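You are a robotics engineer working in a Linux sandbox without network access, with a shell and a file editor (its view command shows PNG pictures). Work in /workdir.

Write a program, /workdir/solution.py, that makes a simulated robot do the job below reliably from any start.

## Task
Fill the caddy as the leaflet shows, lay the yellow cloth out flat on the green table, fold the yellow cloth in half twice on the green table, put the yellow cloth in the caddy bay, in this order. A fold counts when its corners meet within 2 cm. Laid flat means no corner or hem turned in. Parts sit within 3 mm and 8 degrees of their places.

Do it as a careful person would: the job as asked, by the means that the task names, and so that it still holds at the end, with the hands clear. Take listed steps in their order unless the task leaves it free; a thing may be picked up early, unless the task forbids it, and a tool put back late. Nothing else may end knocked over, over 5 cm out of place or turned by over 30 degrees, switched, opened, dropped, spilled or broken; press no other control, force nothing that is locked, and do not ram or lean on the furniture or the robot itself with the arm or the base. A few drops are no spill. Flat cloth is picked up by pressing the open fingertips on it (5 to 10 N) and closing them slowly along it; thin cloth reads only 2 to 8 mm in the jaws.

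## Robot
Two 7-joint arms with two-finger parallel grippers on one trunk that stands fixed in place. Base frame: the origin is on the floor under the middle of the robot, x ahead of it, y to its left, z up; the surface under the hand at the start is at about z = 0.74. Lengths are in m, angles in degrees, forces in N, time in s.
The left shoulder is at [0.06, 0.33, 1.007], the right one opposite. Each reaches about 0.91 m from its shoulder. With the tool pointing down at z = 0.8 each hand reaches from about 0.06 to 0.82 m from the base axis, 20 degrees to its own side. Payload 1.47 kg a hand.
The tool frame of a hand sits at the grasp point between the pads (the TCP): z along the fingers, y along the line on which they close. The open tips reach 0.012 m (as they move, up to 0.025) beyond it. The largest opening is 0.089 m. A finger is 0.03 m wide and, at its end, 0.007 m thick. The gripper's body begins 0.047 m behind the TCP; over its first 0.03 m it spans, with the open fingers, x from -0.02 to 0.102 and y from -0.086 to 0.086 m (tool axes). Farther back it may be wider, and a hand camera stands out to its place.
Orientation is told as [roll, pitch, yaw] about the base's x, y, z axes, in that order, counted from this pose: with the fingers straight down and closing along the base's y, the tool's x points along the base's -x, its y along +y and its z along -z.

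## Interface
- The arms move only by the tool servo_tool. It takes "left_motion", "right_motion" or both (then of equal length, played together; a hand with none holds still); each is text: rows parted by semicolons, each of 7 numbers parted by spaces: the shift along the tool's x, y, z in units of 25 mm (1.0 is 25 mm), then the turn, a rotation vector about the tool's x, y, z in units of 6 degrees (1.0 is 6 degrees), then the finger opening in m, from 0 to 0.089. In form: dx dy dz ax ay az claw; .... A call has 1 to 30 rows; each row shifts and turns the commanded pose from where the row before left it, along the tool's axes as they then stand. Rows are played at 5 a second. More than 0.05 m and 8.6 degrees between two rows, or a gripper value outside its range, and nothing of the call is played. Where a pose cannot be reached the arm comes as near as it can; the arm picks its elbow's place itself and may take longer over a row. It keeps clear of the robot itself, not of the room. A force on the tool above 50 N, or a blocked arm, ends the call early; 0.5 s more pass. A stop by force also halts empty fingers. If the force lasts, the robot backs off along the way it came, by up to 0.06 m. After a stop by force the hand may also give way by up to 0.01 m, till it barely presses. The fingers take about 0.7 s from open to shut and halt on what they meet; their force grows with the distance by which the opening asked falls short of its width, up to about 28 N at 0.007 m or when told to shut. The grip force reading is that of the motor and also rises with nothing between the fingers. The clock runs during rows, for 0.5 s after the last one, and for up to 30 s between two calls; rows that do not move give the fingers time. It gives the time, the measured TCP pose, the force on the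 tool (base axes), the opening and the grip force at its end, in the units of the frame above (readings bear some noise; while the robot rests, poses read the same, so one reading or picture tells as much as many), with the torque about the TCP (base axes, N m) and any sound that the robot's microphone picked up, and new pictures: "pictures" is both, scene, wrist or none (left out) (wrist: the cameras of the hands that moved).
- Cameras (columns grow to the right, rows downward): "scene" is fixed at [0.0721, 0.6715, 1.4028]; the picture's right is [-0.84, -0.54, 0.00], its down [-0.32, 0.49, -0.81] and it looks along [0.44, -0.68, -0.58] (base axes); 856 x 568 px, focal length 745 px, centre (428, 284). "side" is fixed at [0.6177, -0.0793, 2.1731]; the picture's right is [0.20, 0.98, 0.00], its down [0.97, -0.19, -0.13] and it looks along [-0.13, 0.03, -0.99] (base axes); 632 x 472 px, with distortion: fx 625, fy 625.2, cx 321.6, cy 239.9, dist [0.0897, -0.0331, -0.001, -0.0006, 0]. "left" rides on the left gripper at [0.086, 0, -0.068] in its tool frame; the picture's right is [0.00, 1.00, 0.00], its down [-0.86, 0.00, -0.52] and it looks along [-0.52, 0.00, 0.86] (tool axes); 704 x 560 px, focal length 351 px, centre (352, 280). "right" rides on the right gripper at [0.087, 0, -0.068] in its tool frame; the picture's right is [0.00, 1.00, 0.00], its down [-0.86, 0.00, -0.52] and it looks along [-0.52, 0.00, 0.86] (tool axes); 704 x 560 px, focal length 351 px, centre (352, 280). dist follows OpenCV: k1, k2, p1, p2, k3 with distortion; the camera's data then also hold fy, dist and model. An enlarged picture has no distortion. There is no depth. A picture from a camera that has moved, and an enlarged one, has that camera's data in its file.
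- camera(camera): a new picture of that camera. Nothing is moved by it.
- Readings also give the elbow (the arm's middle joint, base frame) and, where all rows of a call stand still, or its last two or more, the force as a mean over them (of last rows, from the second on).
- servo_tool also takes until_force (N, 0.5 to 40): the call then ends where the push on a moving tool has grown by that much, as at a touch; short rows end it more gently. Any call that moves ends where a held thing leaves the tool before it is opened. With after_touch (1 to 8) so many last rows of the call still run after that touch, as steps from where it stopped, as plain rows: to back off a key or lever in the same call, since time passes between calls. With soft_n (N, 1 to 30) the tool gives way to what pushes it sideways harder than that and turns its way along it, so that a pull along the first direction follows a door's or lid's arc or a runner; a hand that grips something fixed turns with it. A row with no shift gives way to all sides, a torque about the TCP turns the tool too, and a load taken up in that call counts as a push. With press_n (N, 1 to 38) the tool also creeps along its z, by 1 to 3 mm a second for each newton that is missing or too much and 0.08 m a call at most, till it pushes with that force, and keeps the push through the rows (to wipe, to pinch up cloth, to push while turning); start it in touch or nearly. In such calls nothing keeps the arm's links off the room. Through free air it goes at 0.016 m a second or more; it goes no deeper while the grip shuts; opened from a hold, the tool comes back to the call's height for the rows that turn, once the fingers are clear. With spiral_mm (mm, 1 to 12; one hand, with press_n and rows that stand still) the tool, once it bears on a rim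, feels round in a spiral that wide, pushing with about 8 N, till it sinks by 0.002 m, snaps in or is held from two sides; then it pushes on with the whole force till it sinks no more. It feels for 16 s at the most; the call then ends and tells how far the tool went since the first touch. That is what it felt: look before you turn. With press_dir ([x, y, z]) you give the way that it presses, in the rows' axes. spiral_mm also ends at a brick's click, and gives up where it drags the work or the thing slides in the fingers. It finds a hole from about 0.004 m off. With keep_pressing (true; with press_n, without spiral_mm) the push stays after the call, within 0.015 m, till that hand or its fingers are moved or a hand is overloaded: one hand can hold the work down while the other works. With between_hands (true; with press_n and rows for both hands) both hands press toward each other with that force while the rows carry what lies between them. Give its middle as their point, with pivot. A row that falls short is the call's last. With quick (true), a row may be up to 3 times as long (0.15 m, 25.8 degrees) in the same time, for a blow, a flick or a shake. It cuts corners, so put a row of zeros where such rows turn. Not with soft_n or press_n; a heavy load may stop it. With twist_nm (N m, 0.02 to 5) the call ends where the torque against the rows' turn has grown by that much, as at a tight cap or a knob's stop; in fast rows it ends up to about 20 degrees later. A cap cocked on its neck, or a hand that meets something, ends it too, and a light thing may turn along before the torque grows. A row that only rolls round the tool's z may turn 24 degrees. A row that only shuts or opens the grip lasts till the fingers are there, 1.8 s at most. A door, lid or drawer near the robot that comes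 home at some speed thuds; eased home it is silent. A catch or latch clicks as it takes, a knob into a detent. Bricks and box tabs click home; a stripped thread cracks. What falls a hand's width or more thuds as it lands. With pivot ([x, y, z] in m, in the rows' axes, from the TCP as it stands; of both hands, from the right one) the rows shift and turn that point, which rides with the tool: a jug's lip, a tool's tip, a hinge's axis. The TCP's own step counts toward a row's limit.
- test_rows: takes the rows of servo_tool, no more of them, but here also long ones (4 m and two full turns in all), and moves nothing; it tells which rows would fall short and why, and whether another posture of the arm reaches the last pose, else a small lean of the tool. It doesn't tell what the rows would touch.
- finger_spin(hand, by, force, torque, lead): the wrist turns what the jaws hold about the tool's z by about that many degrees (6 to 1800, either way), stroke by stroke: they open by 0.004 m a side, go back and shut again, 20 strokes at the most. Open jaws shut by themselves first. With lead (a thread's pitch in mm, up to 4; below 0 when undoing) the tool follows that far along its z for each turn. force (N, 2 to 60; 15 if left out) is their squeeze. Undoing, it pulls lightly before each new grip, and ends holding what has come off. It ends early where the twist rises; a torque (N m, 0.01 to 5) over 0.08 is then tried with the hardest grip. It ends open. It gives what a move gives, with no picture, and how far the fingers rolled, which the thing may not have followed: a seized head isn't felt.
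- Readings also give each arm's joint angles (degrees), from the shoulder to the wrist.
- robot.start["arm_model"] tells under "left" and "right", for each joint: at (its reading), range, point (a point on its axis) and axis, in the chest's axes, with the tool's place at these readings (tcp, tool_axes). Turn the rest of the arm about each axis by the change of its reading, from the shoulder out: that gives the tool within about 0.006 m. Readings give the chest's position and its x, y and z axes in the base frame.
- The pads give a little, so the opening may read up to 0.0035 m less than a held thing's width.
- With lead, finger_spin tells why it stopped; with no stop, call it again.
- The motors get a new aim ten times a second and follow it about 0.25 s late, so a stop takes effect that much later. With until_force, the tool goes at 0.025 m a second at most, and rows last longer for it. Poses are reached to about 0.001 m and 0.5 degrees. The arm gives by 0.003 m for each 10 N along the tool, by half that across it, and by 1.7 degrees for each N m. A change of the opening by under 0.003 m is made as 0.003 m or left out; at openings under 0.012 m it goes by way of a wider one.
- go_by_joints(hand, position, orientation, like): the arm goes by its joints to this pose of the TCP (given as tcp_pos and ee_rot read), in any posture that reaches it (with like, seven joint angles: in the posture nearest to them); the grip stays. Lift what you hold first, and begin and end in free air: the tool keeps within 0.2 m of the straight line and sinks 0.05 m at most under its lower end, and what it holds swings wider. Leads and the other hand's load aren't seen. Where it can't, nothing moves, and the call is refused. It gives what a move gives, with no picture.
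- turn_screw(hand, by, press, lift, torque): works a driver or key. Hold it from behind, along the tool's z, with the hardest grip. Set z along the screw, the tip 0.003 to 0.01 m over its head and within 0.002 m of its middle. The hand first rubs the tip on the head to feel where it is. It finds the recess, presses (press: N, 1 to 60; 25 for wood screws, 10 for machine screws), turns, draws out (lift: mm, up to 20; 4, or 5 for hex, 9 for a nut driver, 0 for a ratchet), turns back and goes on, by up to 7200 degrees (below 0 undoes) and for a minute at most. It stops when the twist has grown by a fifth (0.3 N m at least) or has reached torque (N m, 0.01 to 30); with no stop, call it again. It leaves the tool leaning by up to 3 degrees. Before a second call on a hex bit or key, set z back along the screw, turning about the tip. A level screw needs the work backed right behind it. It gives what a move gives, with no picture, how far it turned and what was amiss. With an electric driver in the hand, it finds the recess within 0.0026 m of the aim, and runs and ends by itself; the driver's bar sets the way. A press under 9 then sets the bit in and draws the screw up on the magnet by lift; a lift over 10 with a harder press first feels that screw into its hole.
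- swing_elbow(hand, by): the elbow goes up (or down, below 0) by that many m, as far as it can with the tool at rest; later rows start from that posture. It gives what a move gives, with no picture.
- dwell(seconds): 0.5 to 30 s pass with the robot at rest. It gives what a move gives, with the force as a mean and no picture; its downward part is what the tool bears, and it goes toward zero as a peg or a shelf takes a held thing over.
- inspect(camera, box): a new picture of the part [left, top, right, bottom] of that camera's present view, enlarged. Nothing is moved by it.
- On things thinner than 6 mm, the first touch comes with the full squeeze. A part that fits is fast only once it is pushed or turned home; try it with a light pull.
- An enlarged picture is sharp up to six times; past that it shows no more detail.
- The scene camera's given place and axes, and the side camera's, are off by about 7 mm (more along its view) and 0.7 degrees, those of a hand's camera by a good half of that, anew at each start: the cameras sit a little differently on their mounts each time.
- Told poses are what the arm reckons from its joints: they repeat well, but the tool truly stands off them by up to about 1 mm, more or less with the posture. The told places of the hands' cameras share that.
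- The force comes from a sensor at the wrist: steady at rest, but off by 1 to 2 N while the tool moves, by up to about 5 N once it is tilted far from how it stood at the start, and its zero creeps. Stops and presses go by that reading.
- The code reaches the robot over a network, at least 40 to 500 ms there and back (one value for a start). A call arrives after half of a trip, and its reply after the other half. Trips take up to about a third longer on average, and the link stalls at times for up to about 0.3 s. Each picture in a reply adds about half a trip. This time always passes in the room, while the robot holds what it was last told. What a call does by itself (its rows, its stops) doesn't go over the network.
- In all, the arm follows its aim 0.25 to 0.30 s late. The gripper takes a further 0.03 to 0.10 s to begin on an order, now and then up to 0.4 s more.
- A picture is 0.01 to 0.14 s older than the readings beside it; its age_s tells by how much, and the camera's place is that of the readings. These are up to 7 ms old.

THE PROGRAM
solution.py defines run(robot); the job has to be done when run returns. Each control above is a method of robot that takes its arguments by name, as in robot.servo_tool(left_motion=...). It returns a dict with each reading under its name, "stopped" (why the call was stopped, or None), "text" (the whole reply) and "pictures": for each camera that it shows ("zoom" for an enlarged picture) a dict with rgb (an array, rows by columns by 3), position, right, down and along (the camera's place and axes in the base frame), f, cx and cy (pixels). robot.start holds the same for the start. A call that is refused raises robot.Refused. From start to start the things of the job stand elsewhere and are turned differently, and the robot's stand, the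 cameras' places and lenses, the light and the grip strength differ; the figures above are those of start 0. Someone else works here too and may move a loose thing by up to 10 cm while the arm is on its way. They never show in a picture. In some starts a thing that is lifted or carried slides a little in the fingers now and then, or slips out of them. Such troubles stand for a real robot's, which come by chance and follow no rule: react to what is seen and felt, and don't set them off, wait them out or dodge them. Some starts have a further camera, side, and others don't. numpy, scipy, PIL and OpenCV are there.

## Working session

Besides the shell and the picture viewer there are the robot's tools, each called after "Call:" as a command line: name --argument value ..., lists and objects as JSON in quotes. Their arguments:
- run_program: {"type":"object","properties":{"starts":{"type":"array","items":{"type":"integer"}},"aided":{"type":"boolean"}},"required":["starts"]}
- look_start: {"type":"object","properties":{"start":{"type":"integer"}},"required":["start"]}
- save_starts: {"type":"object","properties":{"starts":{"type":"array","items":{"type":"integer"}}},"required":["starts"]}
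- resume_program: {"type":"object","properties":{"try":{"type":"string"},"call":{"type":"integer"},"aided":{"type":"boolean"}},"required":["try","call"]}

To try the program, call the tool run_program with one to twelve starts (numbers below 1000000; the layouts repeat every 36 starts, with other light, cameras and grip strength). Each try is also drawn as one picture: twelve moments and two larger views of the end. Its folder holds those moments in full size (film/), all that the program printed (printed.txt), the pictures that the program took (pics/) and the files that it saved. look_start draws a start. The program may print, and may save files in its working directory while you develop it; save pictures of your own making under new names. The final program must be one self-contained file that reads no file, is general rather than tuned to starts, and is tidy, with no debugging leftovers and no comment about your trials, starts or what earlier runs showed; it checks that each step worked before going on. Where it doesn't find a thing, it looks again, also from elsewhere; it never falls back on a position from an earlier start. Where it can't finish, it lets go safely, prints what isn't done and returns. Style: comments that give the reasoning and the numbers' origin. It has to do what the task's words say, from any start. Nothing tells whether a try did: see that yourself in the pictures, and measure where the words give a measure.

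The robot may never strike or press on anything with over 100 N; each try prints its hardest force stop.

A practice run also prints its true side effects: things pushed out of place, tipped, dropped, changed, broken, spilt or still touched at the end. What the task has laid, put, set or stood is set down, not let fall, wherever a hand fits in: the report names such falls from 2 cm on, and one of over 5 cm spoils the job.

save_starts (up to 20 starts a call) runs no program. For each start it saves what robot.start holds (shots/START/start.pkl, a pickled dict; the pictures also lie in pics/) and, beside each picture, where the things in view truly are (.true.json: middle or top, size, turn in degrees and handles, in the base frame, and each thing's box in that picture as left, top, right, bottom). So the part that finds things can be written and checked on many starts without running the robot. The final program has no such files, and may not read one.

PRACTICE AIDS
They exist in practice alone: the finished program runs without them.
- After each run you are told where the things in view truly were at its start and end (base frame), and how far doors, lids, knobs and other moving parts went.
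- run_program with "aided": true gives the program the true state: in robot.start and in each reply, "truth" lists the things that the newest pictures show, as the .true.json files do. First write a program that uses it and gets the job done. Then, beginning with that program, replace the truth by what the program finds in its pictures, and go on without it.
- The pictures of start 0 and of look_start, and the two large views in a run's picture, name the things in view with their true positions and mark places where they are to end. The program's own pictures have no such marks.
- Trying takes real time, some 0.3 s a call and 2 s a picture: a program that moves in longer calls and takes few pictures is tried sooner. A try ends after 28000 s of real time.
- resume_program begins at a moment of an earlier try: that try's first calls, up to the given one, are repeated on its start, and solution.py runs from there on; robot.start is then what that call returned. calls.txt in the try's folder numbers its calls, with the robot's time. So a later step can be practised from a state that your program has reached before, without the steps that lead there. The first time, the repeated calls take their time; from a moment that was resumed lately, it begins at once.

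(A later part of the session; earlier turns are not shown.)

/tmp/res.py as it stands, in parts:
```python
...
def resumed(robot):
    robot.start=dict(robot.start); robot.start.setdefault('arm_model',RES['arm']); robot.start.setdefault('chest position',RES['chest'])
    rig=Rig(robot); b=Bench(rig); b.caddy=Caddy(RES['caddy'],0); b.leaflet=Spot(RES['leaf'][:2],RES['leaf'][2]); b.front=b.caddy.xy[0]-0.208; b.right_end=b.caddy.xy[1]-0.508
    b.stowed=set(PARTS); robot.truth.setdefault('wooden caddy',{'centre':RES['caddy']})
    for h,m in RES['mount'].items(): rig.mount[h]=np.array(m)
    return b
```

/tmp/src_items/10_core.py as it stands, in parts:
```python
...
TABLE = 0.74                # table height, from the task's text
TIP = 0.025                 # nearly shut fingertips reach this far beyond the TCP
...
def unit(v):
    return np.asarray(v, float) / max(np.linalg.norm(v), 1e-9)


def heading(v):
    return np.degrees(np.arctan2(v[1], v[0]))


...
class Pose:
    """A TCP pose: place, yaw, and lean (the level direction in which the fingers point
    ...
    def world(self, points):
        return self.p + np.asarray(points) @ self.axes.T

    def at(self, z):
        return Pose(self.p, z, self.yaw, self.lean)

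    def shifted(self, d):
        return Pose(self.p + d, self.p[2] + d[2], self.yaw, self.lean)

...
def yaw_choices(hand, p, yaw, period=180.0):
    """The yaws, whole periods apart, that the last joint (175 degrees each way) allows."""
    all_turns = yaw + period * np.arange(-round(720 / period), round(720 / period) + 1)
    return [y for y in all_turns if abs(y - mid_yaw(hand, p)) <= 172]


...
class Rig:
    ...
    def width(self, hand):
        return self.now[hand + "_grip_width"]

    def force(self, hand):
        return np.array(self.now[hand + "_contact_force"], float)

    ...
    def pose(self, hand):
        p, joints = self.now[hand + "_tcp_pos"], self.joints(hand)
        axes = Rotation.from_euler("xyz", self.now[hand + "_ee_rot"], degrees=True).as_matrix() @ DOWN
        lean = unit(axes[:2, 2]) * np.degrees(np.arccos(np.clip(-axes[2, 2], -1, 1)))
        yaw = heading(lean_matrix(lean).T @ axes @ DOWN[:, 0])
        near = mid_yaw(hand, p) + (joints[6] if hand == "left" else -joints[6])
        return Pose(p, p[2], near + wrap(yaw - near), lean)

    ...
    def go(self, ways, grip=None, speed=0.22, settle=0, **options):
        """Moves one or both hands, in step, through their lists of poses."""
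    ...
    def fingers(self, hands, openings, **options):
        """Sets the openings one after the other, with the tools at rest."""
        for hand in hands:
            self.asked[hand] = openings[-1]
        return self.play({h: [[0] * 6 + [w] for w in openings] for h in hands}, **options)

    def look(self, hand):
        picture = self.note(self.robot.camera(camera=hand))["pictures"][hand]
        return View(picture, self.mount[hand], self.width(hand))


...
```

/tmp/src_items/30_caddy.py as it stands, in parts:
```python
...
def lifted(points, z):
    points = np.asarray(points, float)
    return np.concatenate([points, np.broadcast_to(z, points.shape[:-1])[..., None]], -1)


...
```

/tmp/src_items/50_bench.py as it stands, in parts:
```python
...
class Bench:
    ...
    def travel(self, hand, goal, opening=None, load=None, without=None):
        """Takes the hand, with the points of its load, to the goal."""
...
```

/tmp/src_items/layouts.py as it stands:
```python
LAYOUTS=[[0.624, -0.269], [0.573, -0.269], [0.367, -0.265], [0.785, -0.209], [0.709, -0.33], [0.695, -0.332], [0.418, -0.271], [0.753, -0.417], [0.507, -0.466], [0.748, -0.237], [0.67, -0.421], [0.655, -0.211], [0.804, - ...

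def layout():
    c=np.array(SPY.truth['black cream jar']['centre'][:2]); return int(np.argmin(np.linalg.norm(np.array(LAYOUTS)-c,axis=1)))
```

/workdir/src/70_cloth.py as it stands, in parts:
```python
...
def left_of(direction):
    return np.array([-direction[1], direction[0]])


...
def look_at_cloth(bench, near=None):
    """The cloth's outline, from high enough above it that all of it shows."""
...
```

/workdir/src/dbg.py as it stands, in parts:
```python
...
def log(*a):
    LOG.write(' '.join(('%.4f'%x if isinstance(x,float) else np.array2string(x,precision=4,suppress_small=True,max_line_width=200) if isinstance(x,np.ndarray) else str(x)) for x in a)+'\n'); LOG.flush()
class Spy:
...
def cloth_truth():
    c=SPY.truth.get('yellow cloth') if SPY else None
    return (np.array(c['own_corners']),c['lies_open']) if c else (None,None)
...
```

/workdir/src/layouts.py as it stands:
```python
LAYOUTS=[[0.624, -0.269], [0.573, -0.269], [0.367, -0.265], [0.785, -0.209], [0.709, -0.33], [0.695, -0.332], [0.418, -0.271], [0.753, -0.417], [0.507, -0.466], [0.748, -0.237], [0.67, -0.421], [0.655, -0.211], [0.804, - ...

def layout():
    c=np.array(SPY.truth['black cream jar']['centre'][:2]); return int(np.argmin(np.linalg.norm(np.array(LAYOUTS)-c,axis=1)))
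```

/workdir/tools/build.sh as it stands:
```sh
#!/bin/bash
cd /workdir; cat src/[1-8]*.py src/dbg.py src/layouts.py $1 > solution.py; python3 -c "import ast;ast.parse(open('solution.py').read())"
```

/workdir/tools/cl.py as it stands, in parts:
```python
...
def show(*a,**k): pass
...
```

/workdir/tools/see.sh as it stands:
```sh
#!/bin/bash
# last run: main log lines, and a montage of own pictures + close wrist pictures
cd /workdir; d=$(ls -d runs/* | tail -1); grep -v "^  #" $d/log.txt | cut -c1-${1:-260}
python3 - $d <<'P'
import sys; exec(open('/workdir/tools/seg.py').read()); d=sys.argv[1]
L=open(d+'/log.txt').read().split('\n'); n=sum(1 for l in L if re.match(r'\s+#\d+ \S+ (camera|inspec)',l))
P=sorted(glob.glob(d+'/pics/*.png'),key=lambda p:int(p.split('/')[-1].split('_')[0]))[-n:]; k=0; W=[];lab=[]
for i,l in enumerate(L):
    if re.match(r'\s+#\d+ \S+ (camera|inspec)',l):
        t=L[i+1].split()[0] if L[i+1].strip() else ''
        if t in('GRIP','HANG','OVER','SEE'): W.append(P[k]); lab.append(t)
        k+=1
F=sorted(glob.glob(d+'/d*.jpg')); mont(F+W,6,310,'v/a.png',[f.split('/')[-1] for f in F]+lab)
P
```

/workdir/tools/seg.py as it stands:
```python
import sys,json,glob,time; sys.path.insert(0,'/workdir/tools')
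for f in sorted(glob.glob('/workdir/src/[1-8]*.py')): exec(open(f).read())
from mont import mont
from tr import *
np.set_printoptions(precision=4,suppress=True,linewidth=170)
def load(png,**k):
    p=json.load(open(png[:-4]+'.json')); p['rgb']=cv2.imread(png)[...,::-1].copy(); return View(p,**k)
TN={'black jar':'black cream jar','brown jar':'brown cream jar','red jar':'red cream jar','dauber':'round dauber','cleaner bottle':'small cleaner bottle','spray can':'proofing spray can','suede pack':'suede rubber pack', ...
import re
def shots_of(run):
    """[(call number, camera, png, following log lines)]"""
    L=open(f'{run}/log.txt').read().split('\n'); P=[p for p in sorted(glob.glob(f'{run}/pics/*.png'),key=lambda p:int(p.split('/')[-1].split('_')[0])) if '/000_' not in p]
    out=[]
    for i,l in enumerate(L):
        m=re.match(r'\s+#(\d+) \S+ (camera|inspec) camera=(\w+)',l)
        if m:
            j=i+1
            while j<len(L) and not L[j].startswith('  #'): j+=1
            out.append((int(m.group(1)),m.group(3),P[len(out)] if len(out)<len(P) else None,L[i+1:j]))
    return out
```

View /workdir/v/a.png

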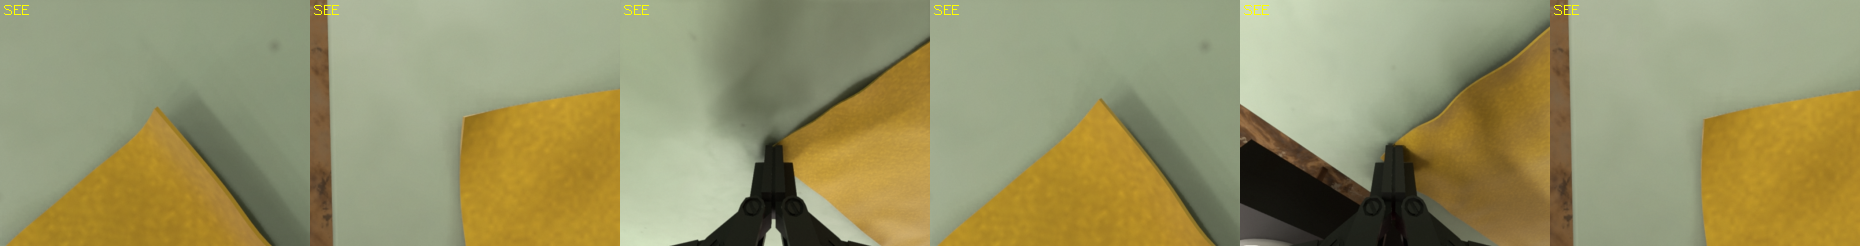

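```bash
cd /workdir; cat > exp5.py <<'E'

def run(robot):
    global SPY
    SPY=robot=Spy(robot); bench=resumed(robot); rig=bench.rig
    def T(tag): rig.look('left'); log(tag,SPY.clock,cloth_truth()[0].round(4).tolist()[1:3])
    try:
        rig.look('left'); c=cloth_truth()[0]; mid=c.mean(0)[:2]; k=2
        # finger's long side along the far hem
        p=Pose(c[k,:2]+(-0.02,-0.015),TABLE+TIP+0.03,270); bench.travel('left',p,0.0); T('a')
        for n,f in ((2,8),(2,8),(30,8),(30,8),(5,25),(30,25)):
            rig.go({'left':[p,p.at(TABLE+TIP+0.005),p.at(TABLE+TIP+0.005).shifted((0.016,0,0))]},speed=0.08)
            rig.fingers(['left'],[0.0]*n,press_n=f)
            rig.go({'left':rig.pose('left').shifted((0,0,0.03))},settle=3); T('n%d f%d'%(n,f))
        rig.robot.dwell(seconds=10); T('SEE')
    except Trouble as t: print('TROUBLE',t)
E
tools/build.sh "/tmp/res.py exp5.py"
```

```text
(no output)
```

Call:
resume_program --try "014_start17" --call 123 --aided true

```text
start 17: the program ran to its end; ended at 324 s after 31 calls; force stops 0; side effects: none; picture: runs/018_start17/film.png
truly, at the start (base frame, m): black cream jar middle [0.503, -0.243, 0.765], turned -11.0 degrees; brown cream jar middle [0.422, -0.291, 0.765], turned -36.0 degrees; red cream jar middle [0.591, -0.249, 0.765], turned 25.0 degrees; round dauber middle [0.486, -0.324, 0.775], turned 177.0 degrees; small cleaner bottle middle [0.637, -0.339, 0.796], turned -95.0 degrees; proofing spray can middle [0.567, -0.323, 0.801], turned 97.0 degrees; suede rubber pack middle [0.602, -0.395, 0.77], turned 178.0 degrees; lace pack middle [0.335, -0.319, 0.776], turned 158.0 degrees; yellow cloth middle [0.557, 0.289, 0.76], its own corners [[0.64, 0.321, 0.749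], [0.589, 0.251, 0.741], [0.604, 0.214, 0.764], [0.499, 0.407, 0.742]], 21% lying open; green table top [0.62, 0.08, 0.74], turned -90.0 degrees; caddy bay top [0.422, -0.06, 0.746], turned -90.0 degrees; wooden caddy middle [0.48, -0.06, 0.758], turned -90.0 degrees
truly, at the end (base frame, m): black cream jar middle [0.503, -0.243, 0.765], turned -11.0 degrees; brown cream jar middle [0.422, -0.291, 0.765], turned -36.0 degrees; red cream jar middle [0.591, -0.249, 0.765], turned 25.0 degrees; round dauber middle [0.486, -0.324, 0.775], turned 177.0 degrees; small cleaner bottle middle [0.637, -0.339, 0.796], turned -95.0 degrees; proofing spray can middle [0.567, -0.323, 0.801], turned 97.0 degrees; suede rubber pack middle [0.602, -0.395, 0.77], turned 178.0 degrees; lace pack middle [0.335, -0.319, 0.776], turned 158.0 degrees; yellow cloth middle [0.467, 0.248, 0.742], its own corners [[0.331, 0.089, 0.741], [0.314, 0.382, 0.747], [0.603, 0.406, 0.751], [0.625, 0.119, 0.741]], 99% lying open; green table top [0.62, 0.08, 0.74], turned -90.0 degrees; caddy bay top [0.422, -0.06, 0.746], turned -90.0 degrees; wooden caddy middle [0.48, -0.06, 0.758], turned -90.0 degrees
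```

```bash
cd /workdir; tools/see.sh; grep press_n runs/018*/log.txt | cut -c1-150
```

```text
a 258.4000 [[0.308, 0.378, 0.747], [0.591, 0.406, 0.754]]
n2 f8 264.4000 [[0.308, 0.378, 0.747], [0.595, 0.406, 0.751]]
n2 f8 270.4000 [[0.308, 0.378, 0.747], [0.595, 0.406, 0.751]]
n30 f8 281.9000 [[0.308, 0.378, 0.747], [0.596, 0.406, 0.751]]
n30 f8 293.4000 [[0.308, 0.378, 0.747], [0.597, 0.406, 0.751]]
n5 f25 300.1000 [[0.311, 0.38, 0.747], [0.6, 0.406, 0.751]]
n30 f25 311.8000 [[0.314, 0.382, 0.747], [0.603, 0.406, 0.751]]
SEE 323.4000 [[0.314, 0.382, 0.747], [0.603, 0.406, 0.751]]
  #7 262.6 servo_ press_n=8 l n2 p[0.5873, 0.3908, 0.7664] r[0.1, -0.2, -90.0] F[-1.4, -0.1, 5.3] w0.0000 g22 j7=83 e[0.25 0.35 1.24]
  #11 268.6 servo_ press_n=8 l n2 p[0.5869, 0.3922, 0.7662] r[0.3, 0.2, -90.1] F[-1.3, 0.0, 4.4] w0.0000 g23 j7=83 e[0.24 0.35 1.24]
  #15 280.1 servo_ press_n=8 l n30 p[0.5886, 0.3911, 0.7662] r[0.0, 0.0, -90.1] F[-1.3, 0.5, 8.2] w0.0000 g23 j7=83 e[0.25 0.35 1.24]
  #19 291.6 servo_ press_n=8 l n30 p[0.5887, 0.3911, 0.7665] r[0.2, 0.0, -89.6] F[0.2, 0.1, 6.1] w0.0000 g23 j7=83 e[0.25 0.35 1.24]
  #23 298.4 servo_ press_n=25 l n5 p[0.5911, 0.3907, 0.7661] r[0.4, 0.1, -90.2] F[-6.5, -0.3, 25.0] w0.0000 g22 j7=82 e[0.25 0.35 1.24]
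  #27 310.0 servo_ press_n=25 l n30 p[0.5915, 0.3918, 0.766] r[0.6, 0.1, -90.2] F[-6.8, -0.4, 25.0] w0.0000 g22 j7=82 e[0.25 0.35 1.24]
```

```bash
cd /workdir; cat > exp5.py <<'E'

def run(robot):
    global SPY
    SPY=robot=Spy(robot); bench=resumed(robot); rig=bench.rig
    V=[(0.036,0.003,0),(0.026,0.003,0),(0.020,0.003,0),(0.036,0.012,0),(0.030,0.003,3),(0.036,0.020,0)]
    k=0
    try:
        for (i,j) in ((1,2),(2,3),(0,1)):
            for n,t in enumerate((0.07,0.13,0.19,0.245)):
                rig.look('left'); c=cloth_truth()[0][:,:2]; al=unit(c[j]-c[i]); inw=left_of(al); inw=inw*np.sign(inw@(c.mean(0)-c[i]))
                op,gap,roll=V[k%6]; k+=1
                xy=c[i]+t*al+(op/2-gap)*inw
                if xy[0]-op/2<bench.front+0.003: continue
                yaw=min(yaw_choices('left',xy,heading(inw)-90),key=lambda y:abs(y-rig.pose('left').yaw))
                p=Pose(xy,TABLE+TIP,yaw,roll*inw); p=p.shifted(lifted(xy-p.world((0,0,TIP))[:2],0))
                if n==0: bench.travel('left',p.shifted((0,0,0.03)),op)
                rig.go({'left':[p.shifted((0,0,0.03)),p.shifted((0,0,0.003))]},grip=op,speed=0.12)
                rig.fingers(['left'],[op]*3,press_n=5); rig.fingers(['left'],[0.0]); f=rig.force('left')[2]
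                rig.go({'left':p.shifted((0,0,0.03))},speed=0.08); rig.look('left'); log('GRIP',op,gap,roll,'w',rig.width('left'),rig.now['left_grasp_force'],f)
                rig.go({'left':p.shifted(lifted(0.005*inw,0.007))},speed=0.1); rig.fingers(['left'],[0.014]*2)
                rig.go({'left':[p.shifted(lifted(-0.03*inw,0.007)),p.shifted(lifted(-0.03*inw,0.03))]},speed=0.08)
        show(look_at_cloth(bench),'end')
    except Trouble as t: print('TROUBLE',t)
E
tools/build.sh "/tmp/res.py exp5.py"
```

```text
(no output)
```

Call:
resume_program --try "014_start17" --call 123 --aided true

```text
start 17: the program ran to its end; ended at 434 s after 112 calls; force stops 0; side effects: none; picture: runs/019_start17/film.png
truly, at the start (base frame, m): black cream jar middle [0.503, -0.243, 0.765], turned -11.0 degrees; brown cream jar middle [0.422, -0.291, 0.765], turned -36.0 degrees; red cream jar middle [0.591, -0.249, 0.765], turned 25.0 degrees; round dauber middle [0.486, -0.324, 0.775], turned 177.0 degrees; small cleaner bottle middle [0.637, -0.339, 0.796], turned -95.0 degrees; proofing spray can middle [0.567, -0.323, 0.801], turned 97.0 degrees; suede rubber pack middle [0.602, -0.395, 0.77], turned 178.0 degrees; lace pack middle [0.335, -0.319, 0.776], turned 158.0 degrees; yellow cloth middle [0.557, 0.289, 0.76], its own corners [[0.64, 0.321, 0.749], [0.589, 0.251, 0.741], [0.604, 0.214, 0.764], [0.499, 0.407, 0.742]], 21% lying open; green table top [0.62, 0.08, 0.74], turned -90.0 degrees; caddy bay top [0.422, -0.06, 0.746], turned -90.0 degrees; wooden caddy middle [0.48, -0.06, 0.758], turned -90.0 degrees
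truly, at the end (base frame, m): black cream jar middle [0.503, -0.243, 0.765], turned -11.0 degrees; brown cream jar middle [0.422, -0.291, 0.765], turned -36.0 degrees; red cream jar middle [0.591, -0.249, 0.765], turned 25.0 degrees; round dauber middle [0.486, -0.324, 0.775], turned 177.0 degrees; small cleaner bottle middle [0.637, -0.339, 0.796], turned -95.0 degrees; proofing spray can middle [0.567, -0.323, 0.801], turned 97.0 degrees; suede rubber pack middle [0.602, -0.395, 0.77], turned 178.0 degrees; lace pack middle [0.335, -0.319, 0.776], turned 158.0 degrees; yellow cloth middle [0.439, 0.303, 0.742], its own corners [[0.316, 0.137, 0.741], [0.277, 0.422, 0.746], [0.563, 0.464, 0.749], [0.605, 0.181, 0.741]], 97% lying open; green table top [0.62, 0.08, 0.74], turned -90.0 degrees; caddy bay top [0.422, -0.06, 0.746], turned -90.0 degrees; wooden caddy middle [0.48, -0.06, 0.758], turned -90.0 degrees
```

```bash
cd /workdir; tools/see.sh
```

```text
GRIP 0.0360 0.0030 0 w 0.0026 28.1000 5.8000
GRIP 0.0260 0.0030 0 w 0.0019 28.0000 4.6000
GRIP 0.0200 0.0030 0 w 0.0016 28.0000 6.2000
GRIP 0.0360 0.0120 0 w 0.0019 27.8000 6.5000
GRIP 0.0300 0.0030 3 w 0.0029 5.9000 4.9000
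GRIP 0.0360 0.0200 0 w 0.0000 21.1000 5.6000
GRIP 0.0360 0.0030 0 w 0.0019 27.7000 5.1000
GRIP 0.0260 0.0030 0 w 0.0019 27.6000 5.0000
GRIP 0.0200 0.0030 0 w 0.0006 0.0000 5.1000
GRIP 0.0360 0.0120 0 w 0.0026 27.7000 5.7000
GRIP 0.0300 0.0030 3 w 0.0029 10.4000 2.7000
```

View /workdir/v/a.png

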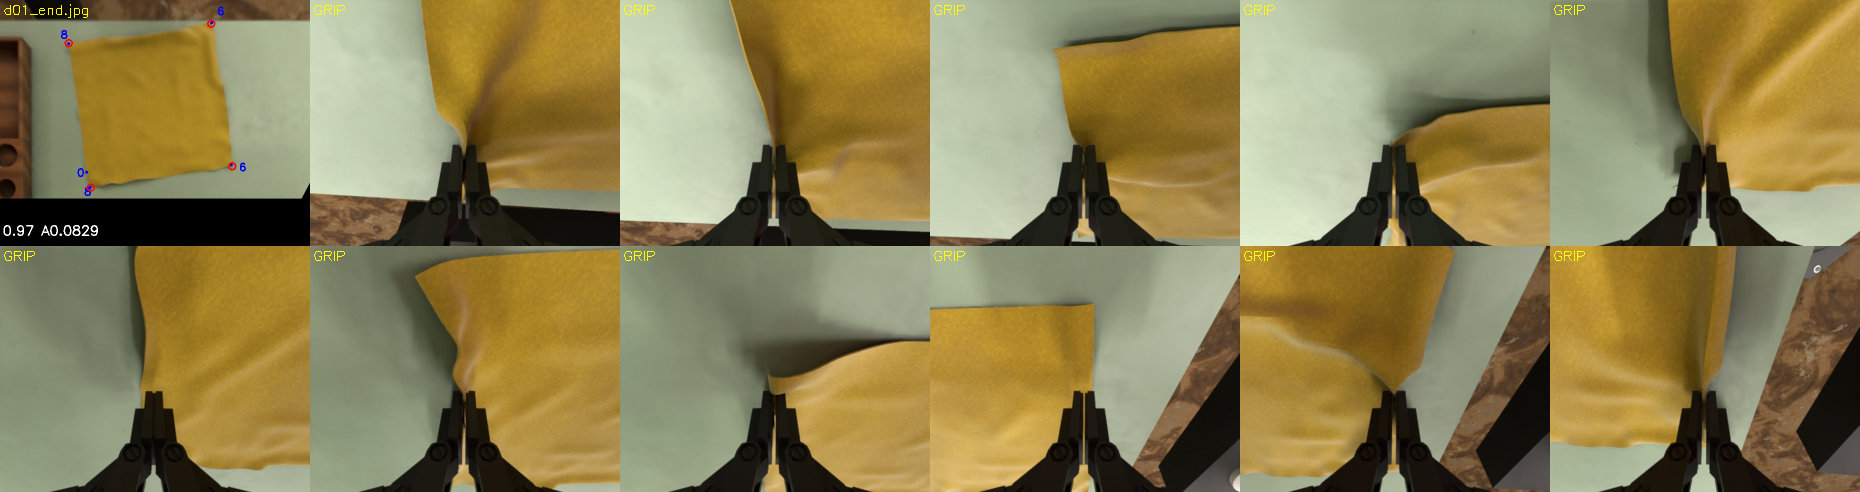

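```bash
cd /workdir && ls -la . src tools && wc -l src/*.py && cat src/10_core.py
```

```text
.:
total 156
drwxr-xr-x  9 agent agent  4096 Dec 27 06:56 .
drwxr-xr-x 22 root  root   4096 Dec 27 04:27 ..
-rw-r--r--  1 agent agent  8072 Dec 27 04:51 exp1.py
-rw-r--r--  1 agent agent  1459 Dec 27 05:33 exp2.py
-rw-r--r--  1 agent agent   367 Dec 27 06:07 exp3.py
-rw-r--r--  1 agent agent   194 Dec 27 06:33 exp4.py
-rw-r--r--  1 agent agent  1548 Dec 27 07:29 exp5.py
-rw-r--r--  1 agent agent  3240 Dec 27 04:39 lib0.py
-rw-r--r--  1 agent agent     0 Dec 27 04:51 log.txt
drwxr-xr-x  2 agent agent  4096 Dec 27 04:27 pics
drwxr-xr-x 70 agent agent  4096 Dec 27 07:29 runs
drwxr-xr-x 38 agent agent  4096 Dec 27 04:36 shots
-rw-r--r--  1 agent agent 92564 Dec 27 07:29 solution.py
drwxr-xr-x  2 agent agent  4096 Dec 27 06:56 src
drwxr-xr-x  3 agent agent  4096 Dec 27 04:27 start0
drwxr-xr-x  2 agent agent  4096 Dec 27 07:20 tools
drwxr-xr-x  2 agent agent  4096 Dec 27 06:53 v

src:
total 116
drwxr-xr-x 2 agent agent  4096 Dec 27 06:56 .
drwxr-xr-x 9 agent agent  4096 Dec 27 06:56 ..
-rw-r--r-- 1 agent agent 13647 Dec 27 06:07 10_core.py
-rw-r--r-- 1 agent agent  2757 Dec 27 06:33 20_see.py
-rw-r--r-- 1 agent agent  8104 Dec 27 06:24 30_caddy.py
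-rw-r--r-- 1 agent agent 11065 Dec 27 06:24 40_parts.py
-rw-r--r-- 1 agent agent  8681 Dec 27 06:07 50_bench.py
-rw-r--r-- 1 agent agent 16615 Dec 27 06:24 60_fill.py
-rw-r--r-- 1 agent agent  6340 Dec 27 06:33 70_cloth.py
-rw-r--r-- 1 agent agent 14239 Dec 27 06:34 80_handle.py
-rw-r--r-- 1 agent agent  2741 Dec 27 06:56 85_fold.py
-rw-r--r-- 1 agent agent  3905 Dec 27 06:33 dbg.py
-rw-r--r-- 1 agent agent   756 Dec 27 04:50 layouts.py

tools:
total 52
drwxr-xr-x 2 agent agent 4096 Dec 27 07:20 .
drwxr-xr-x 9 agent agent 4096 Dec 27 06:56 ..
-rwxr-xr-x 1 agent agent  149 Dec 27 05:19 build.sh
-rw-r--r-- 1 agent agent  507 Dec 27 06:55 cl.py
-rw-r--r-- 1 agent agent 1131 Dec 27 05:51 fake.py
-rw-r--r-- 1 agent agent 1489 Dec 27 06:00 gather.py
-rwxr-xr-x 1 agent agent  134 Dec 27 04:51 last.sh
-rw-r--r-- 1 agent agent  757 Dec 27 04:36 mont.py
-rw-r--r-- 1 agent agent 1084 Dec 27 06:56 resume.py
-rw-r--r-- 1 agent agent  599 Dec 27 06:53 rows.py
-rwxr-xr-x 1 agent agent  800 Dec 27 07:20 see.sh
-rw-r--r-- 1 agent agent 1188 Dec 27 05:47 seg.py
-rw-r--r-- 1 agent agent  263 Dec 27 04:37 tr.py
  301 src/10_core.py
   50 src/20_see.py
  155 src/30_caddy.py
  204 src/40_parts.py
  146 src/50_bench.py
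  331 src/60_fill.py
  123 src/70_cloth.py
  263 src/80_handle.py
   51 src/85_fold.py
   60 src/dbg.py
    4 src/layouts.py
 1688 total
from functools import cached_property
from itertools import product

import numpy as np
import cv2
from scipy.ndimage import gaussian_filter1d, map_coordinates
from scipy.optimize import least_squares
from scipy.spatial.transform import Rotation

# ---------------------------------------------------------------- the robot

TABLE = 0.74                # table height, from the task's text
TIP = 0.025                 # nearly shut fingertips reach this far beyond the TCP
WIDE = 0.089                # largest opening
SHOULDER = {"left": np.array([0.06, 0.33, 1.007]), "right": np.array([0.06, -0.33, 1.007])}
# From the arm model: upper arm and forearm together are 0.649 m long; the TCP lies
# 0.247 m beyond the wrist along the tool and 0.076 m beside it.
ARM, WRIST_BACK, WRIST_SIDE = 0.649, 0.247, 0.076
DOWN = np.diag([-1.0, 1.0, -1.0])   # tool axes at roll, pitch and yaw 0


class Trouble(Exception):
    """A step did not go as planned; the caller looks again and decides anew."""


def unit(v):
    return np.asarray(v, float) / max(np.linalg.norm(v), 1e-9)


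def heading(v):
    return np.degrees(np.arctan2(v[1], v[0]))


def towards(angle):
    return np.array([np.cos(np.radians(angle)), np.sin(np.radians(angle))])


def wrap(angle, period=360.0):
    return (angle + period / 2) % period - period / 2


def lean_matrix(lean):
    return cv2.Rodrigues(np.radians([lean[1], -lean[0], 0.0]))[0]


class Pose:
    """A TCP pose: place, yaw, and lean (the level direction in which the fingers point
    away from straight down; its length is the angle). The yaw is not wrapped, so that
    a move between two poses turns the way that the last joint has room for."""

    def __init__(self, xy, z, yaw, lean=(0.0, 0.0)):
        self.p = np.array([xy[0], xy[1], z], float)
        self.yaw = float(yaw)
        self.lean = np.array(lean, float)
        c, s = towards(yaw)
        self.axes = lean_matrix(self.lean) @ np.array([[c, -s, 0], [s, c, 0], [0, 0, 1]]) @ DOWN

    def world(self, points):
        return self.p + np.asarray(points) @ self.axes.T

    def at(self, z):
        return Pose(self.p, z, self.yaw, self.lean)

    def shifted(self, d):
        return Pose(self.p + d, self.p[2] + d[2], self.yaw, self.lean)

    def mix(self, other, t):
        p = self.p + t * (other.p - self.p)
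        return Pose(p, p[2], self.yaw + t * (other.yaw - self.yaw), self.lean + t * (other.lean - self.lean))


def azimuth(hand, p):
    return heading(np.asarray(p[:2]) - SHOULDER[hand][:2])


def mid_yaw(hand, p):
    """The yaw at which the last joint is in the middle of its range."""
    return azimuth(hand, p) + (180.0 if hand == "left" else -180.0)


def yaw_choices(hand, p, yaw, period=180.0):
    """The yaws, whole periods apart, that the last joint (175 degrees each way) allows."""
    all_turns = yaw + period * np.arange(-round(720 / period), round(720 / period) + 1)
    return [y for y in all_turns if abs(y - mid_yaw(hand, p)) <= 172]


def stretch_of(hand, pose):
    """Distance from shoulder to wrist at this pose."""
    z = pose.axes[:, 2]
    d = pose.p - WRIST_BACK * z - SHOULDER[hand]
    along = d @ z
    return np.hypot(along, np.linalg.norm(d - along * z) - WRIST_SIDE)


def reaching(hand, xy, z, yaw, spare=0.02):
    """The pose at this place with the least outward lean that brings it into reach."""
    out = towards(azimuth(hand, xy))
    for angle in range(0, 76, 3):
        pose = Pose(xy, z, yaw, angle * out)
        if stretch_of(hand, pose) <= ARM - spare:
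            break
    return pose


class Arm:
    """The arm's kinematics, from the model that the robot gives at the start."""

    def __init__(self, hand, start):
        model, chest = start["arm_model"][hand], np.array(start["chest position"])
        self.hand, self.at, self.range = hand, np.array(model["at"]), np.array(model["range"])
        self.axis, self.point = [unit(a) for a in model["axis"]], np.array(model["point"]) + chest
        self.tcp, self.tool = np.array(model["tcp"]) + chest, np.array(model["tool_axes"]).T

    def forward(self, joints):
        """The TCP, the tool's axes, and a point on each joint's axis and its direction."""
        turn, shift, points, axes = np.eye(3), np.zeros(3), [], []
        for axis, point, angle in zip(self.axis, self.point, np.radians(joints - self.at)):
            points.append(turn @ point + shift)
            axes.append(turn @ axis)
            turn = turn @ cv2.Rodrigues(axis * angle)[0]
            shift = points[-1] - turn @ point
        return turn @ self.tcp + shift, turn @ self.tool, np.array(points), np.array(axes)

    def solve(self, pose):
        """The joint angles for a pose with the elbow straight up (third joint at 0), which
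        keeps it from the wall and the wrist from its ends; None if there are none."""
        if stretch_of(self.hand, pose) > ARM:
            return None
        sign = 1 if self.hand == "left" else -1
        joints = np.array([azimuth(self.hand, pose.p), 10, 0, 95, 0, 70, sign * (pose.yaw - mid_yaw(self.hand, pose.p))])
        free = np.arange(7) != 2
        for _ in range(25):
            tcp, tool, points, axes = self.forward(joints)
            miss = np.concatenate([pose.p - tcp, 0.3 * cv2.Rodrigues(pose.axes @ tool.T)[0].ravel()])
            if np.linalg.norm(miss) < 0.0005:
                # The elbow is straight at 23 degrees; near that the tool can't be steered.
                inside = np.all(joints > self.range[:, 0] + 5) and np.all(joints < self.range[:, 1] - 5) and joints[3] > 40
                return joints if inside and abs(joints[4]) < 100 else None
            slopes = np.vstack([np.cross(axes, tcp - points).T, 0.3 * axes.T])[:, free]
            step = np.degrees(np.linalg.solve(slopes.T @ slopes + 1e-5 * np.eye(6), slopes.T @ miss))
            joints[free] += step * min(1, 25 / np.abs(step).max())
        return None


class Rig:
    """Moves in the base frame, on top of the robot's rows."""

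    def __init__(self, robot):
        self.robot = robot
        self.now = dict(robot.start)
        self.arms = {h: Arm(h, robot.start) for h in SHOULDER}
        self.asked = {h: 0.0 if self.width(h) < 0.012 else self.width(h) for h in SHOULDER}
        self.aim = {h: None for h in SHOULDER}              # the commanded poses, where known
        self.mount = {h: np.zeros(6) for h in SHOULDER}     # corrections of the hand cameras

    def note(self, reply):
        self.now.update(reply)
        return reply

    @staticmethod
    def check(stopped):
        if stopped:
            raise Trouble(stopped)

    def width(self, hand):
        return self.now[hand + "_grip_width"]

    def force(self, hand):
        return np.array(self.now[hand + "_contact_force"], float)

    def joints(self, hand):
        return np.array(self.now[hand + "_joint angles"], float)

    def pose(self, hand):
        p, joints = self.now[hand + "_tcp_pos"], self.joints(hand)
        axes = Rotation.from_euler("xyz", self.now[hand + "_ee_rot"], degrees=True).as_matrix() @ DOWN
        lean = unit(axes[:2, 2]) * np.degrees(np.arccos(np.clip(-axes[2, 2], -1, 1)))
        yaw = heading(lean_matrix(lean).T @ axes @ DOWN[:, 0])
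        near = mid_yaw(hand, p) + (joints[6] if hand == "left" else -joints[6])
        return Pose(p, p[2], near + wrap(yaw - near), lean)

    def commanded(self, hand):
        """Rows count from the commanded pose. The arm rests up to 1 mm and 0.5 degrees off
        it, so the reading stands in for it only where it is not known."""
        aim = self.aim[hand]
        return aim if aim is not None and self.is_at(hand, aim, 0.002, 1.0) else self.pose(hand)

    def is_at(self, hand, pose, within=0.003, degrees=2.5):
        now = self.pose(hand)
        return (np.linalg.norm(now.p - pose.p) < within
                and np.hypot(now.yaw - pose.yaw, np.linalg.norm(now.lean - pose.lean)) < degrees)

    def swing(self, hand, pose, joints):
        """Goes to a pose by the joints, each turning evenly to these angles. The robot refuses
        a swing that strays far from the straight line; such a one is made in three parts."""
        def attempt(position, axes, like):
            angles = Rotation.from_matrix(axes @ DOWN).as_euler("xyz", degrees=True)
            try:
                self.note(self.robot.go_by_joints(hand=hand, position=position.tolist(), orientation=angles.tolist(), like=like.tolist()))
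            except self.robot.Refused:
                return "the move was refused"
            return self.now["stopped"]

        first, self.aim[hand] = self.joints(hand), pose
        stopped = attempt(pose.p, pose.axes, joints)
        if stopped == "the move was refused":
            for between in (first + (joints - first) / 3, joints - (joints - first) / 3):
                self.check(attempt(*self.arms[hand].forward(between)[:2], between))
            stopped = attempt(pose.p, pose.axes, joints)
        return stopped

    def play(self, rows, **options):
        """Plays rows of any number; tells why they were stopped, or None."""
        if "press_n" in options:
            self.aim.update({hand: None for hand in rows})
        for i in range(0, len(next(iter(rows.values()))), 30):
            texts = {h + "_motion": ";".join(" ".join("%.5f" % v for v in row) for row in r[i:i + 30])
                     for h, r in rows.items()}
            if self.note(self.robot.servo_tool(**texts, **options))["stopped"]:
                self.aim.update({hand: None for hand in rows})
                return self.now["stopped"]
        return None

    def go(self, ways, grip=None, speed=0.22, settle=0, **options):
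        """Moves one or both hands, in step, through their lists of poses."""
        ways = {h: [self.commanded(h)] + (w if isinstance(w, list) else [w]) for h, w in ways.items()}
        for hand in ways if grip is not None else ():
            self.asked[hand] = grip
        rows = {h: [] for h in ways}
        turn = 16.0 if options.get("quick") else 8.0        # degrees a row; 8.6 are allowed
        for k in range(len(next(iter(ways.values()))) - 1):
            count = max(max(np.linalg.norm(w[k + 1].p - w[k].p) / (speed / 5),
                            np.hypot(w[k + 1].yaw - w[k].yaw, np.linalg.norm(w[k + 1].lean - w[k].lean)) / turn)
                        for w in ways.values())
            count = max(1, int(np.ceil(count)))
            for hand, w in ways.items():
                steps = [w[k].mix(w[k + 1], i / count) for i in range(count + 1)]
                for a, b in zip(steps, steps[1:]):
                    spin = Rotation.from_matrix(a.axes.T @ b.axes).as_rotvec(degrees=True)
                    rows[hand].append([*(a.axes.T @ (b.p - a.p) / 0.025), *(spin / 6), self.asked[hand]])
        for hand in ways:
            self.aim[hand] = ways[hand][-1]
            rows[hand] += [[0] * 6 + [self.asked[hand]]] * settle
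        return self.play(rows, **options)

    def fingers(self, hands, openings, **options):
        """Sets the openings one after the other, with the tools at rest."""
        for hand in hands:
            self.asked[hand] = openings[-1]
        return self.play({h: [[0] * 6 + [w] for w in openings] for h in hands}, **options)

    def look(self, hand):
        picture = self.note(self.robot.camera(camera=hand))["pictures"][hand]
        return View(picture, self.mount[hand], self.width(hand))


class View:
    """A picture with its pinhole camera, corrected by a shift and a turn in its own axes."""

    def __init__(self, picture, mount=np.zeros(6), opening=WIDE):
        self.rgb, self.opening = picture["rgb"], opening
        self.told_origin = np.array(picture["position"], float)
        told = np.column_stack([picture["right"], picture["down"], picture["along"]])
        self.told_axes = Rotation.from_matrix(told).as_matrix()
        self.lens = np.array([[picture["f"], 0, picture["cx"] - 0.5],
                              [0, picture.get("fy", picture["f"]), picture["cy"] - 0.5], [0, 0, 1]])
        if picture.get("dist") is not None:
            self.rgb = cv2.undistort(self.rgb, self.lens, np.array(picture["dist"], float))
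        self.correct(mount)

    @cached_property
    def image(self):
        return balanced(self.rgb)

    @cached_property
    def masks(self):
        return colour_masks(self.image)

    def correct(self, mount):
        self.origin = self.told_origin + self.told_axes @ mount[:3]
        self.axes = self.told_axes @ Rotation.from_rotvec(mount[3:]).as_matrix()

    def pixel(self, points):
        q = (np.asarray(points, float) - self.origin) @ self.axes @ self.lens.T
        return q[..., :2] / np.maximum(q[..., 2:], 1e-6)

    def pixel_size(self, point):
        return max((point - self.origin) @ self.axes[:, 2], 0.02) / self.lens[0, 0]

    def point(self, pixels, z):
        """Where the rays through these pixels meet the level z."""
        pixels = np.asarray(pixels, float)
        rays = np.concatenate([pixels, np.ones_like(pixels[..., :1])], -1) @ np.linalg.inv(self.lens).T @ self.axes.T
        return self.origin + rays * (z - self.origin[2]) / rays[..., 2:]

    def from_above(self, image, corner, size, z, step=0.001):
        """The image laid out on the level z: rows run along x and columns along y from the corner."""
        level = np.column_stack([[0, step, 0], [step, 0, 0], np.array([*corner, z]) - self.origin])
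        shape = (int(size[1] / step), int(size[0] / step))
        return cv2.warpPerspective(image, self.lens @ self.axes.T @ level, shape,
                                   flags=cv2.INTER_LINEAR | cv2.WARP_INVERSE_MAP)
```

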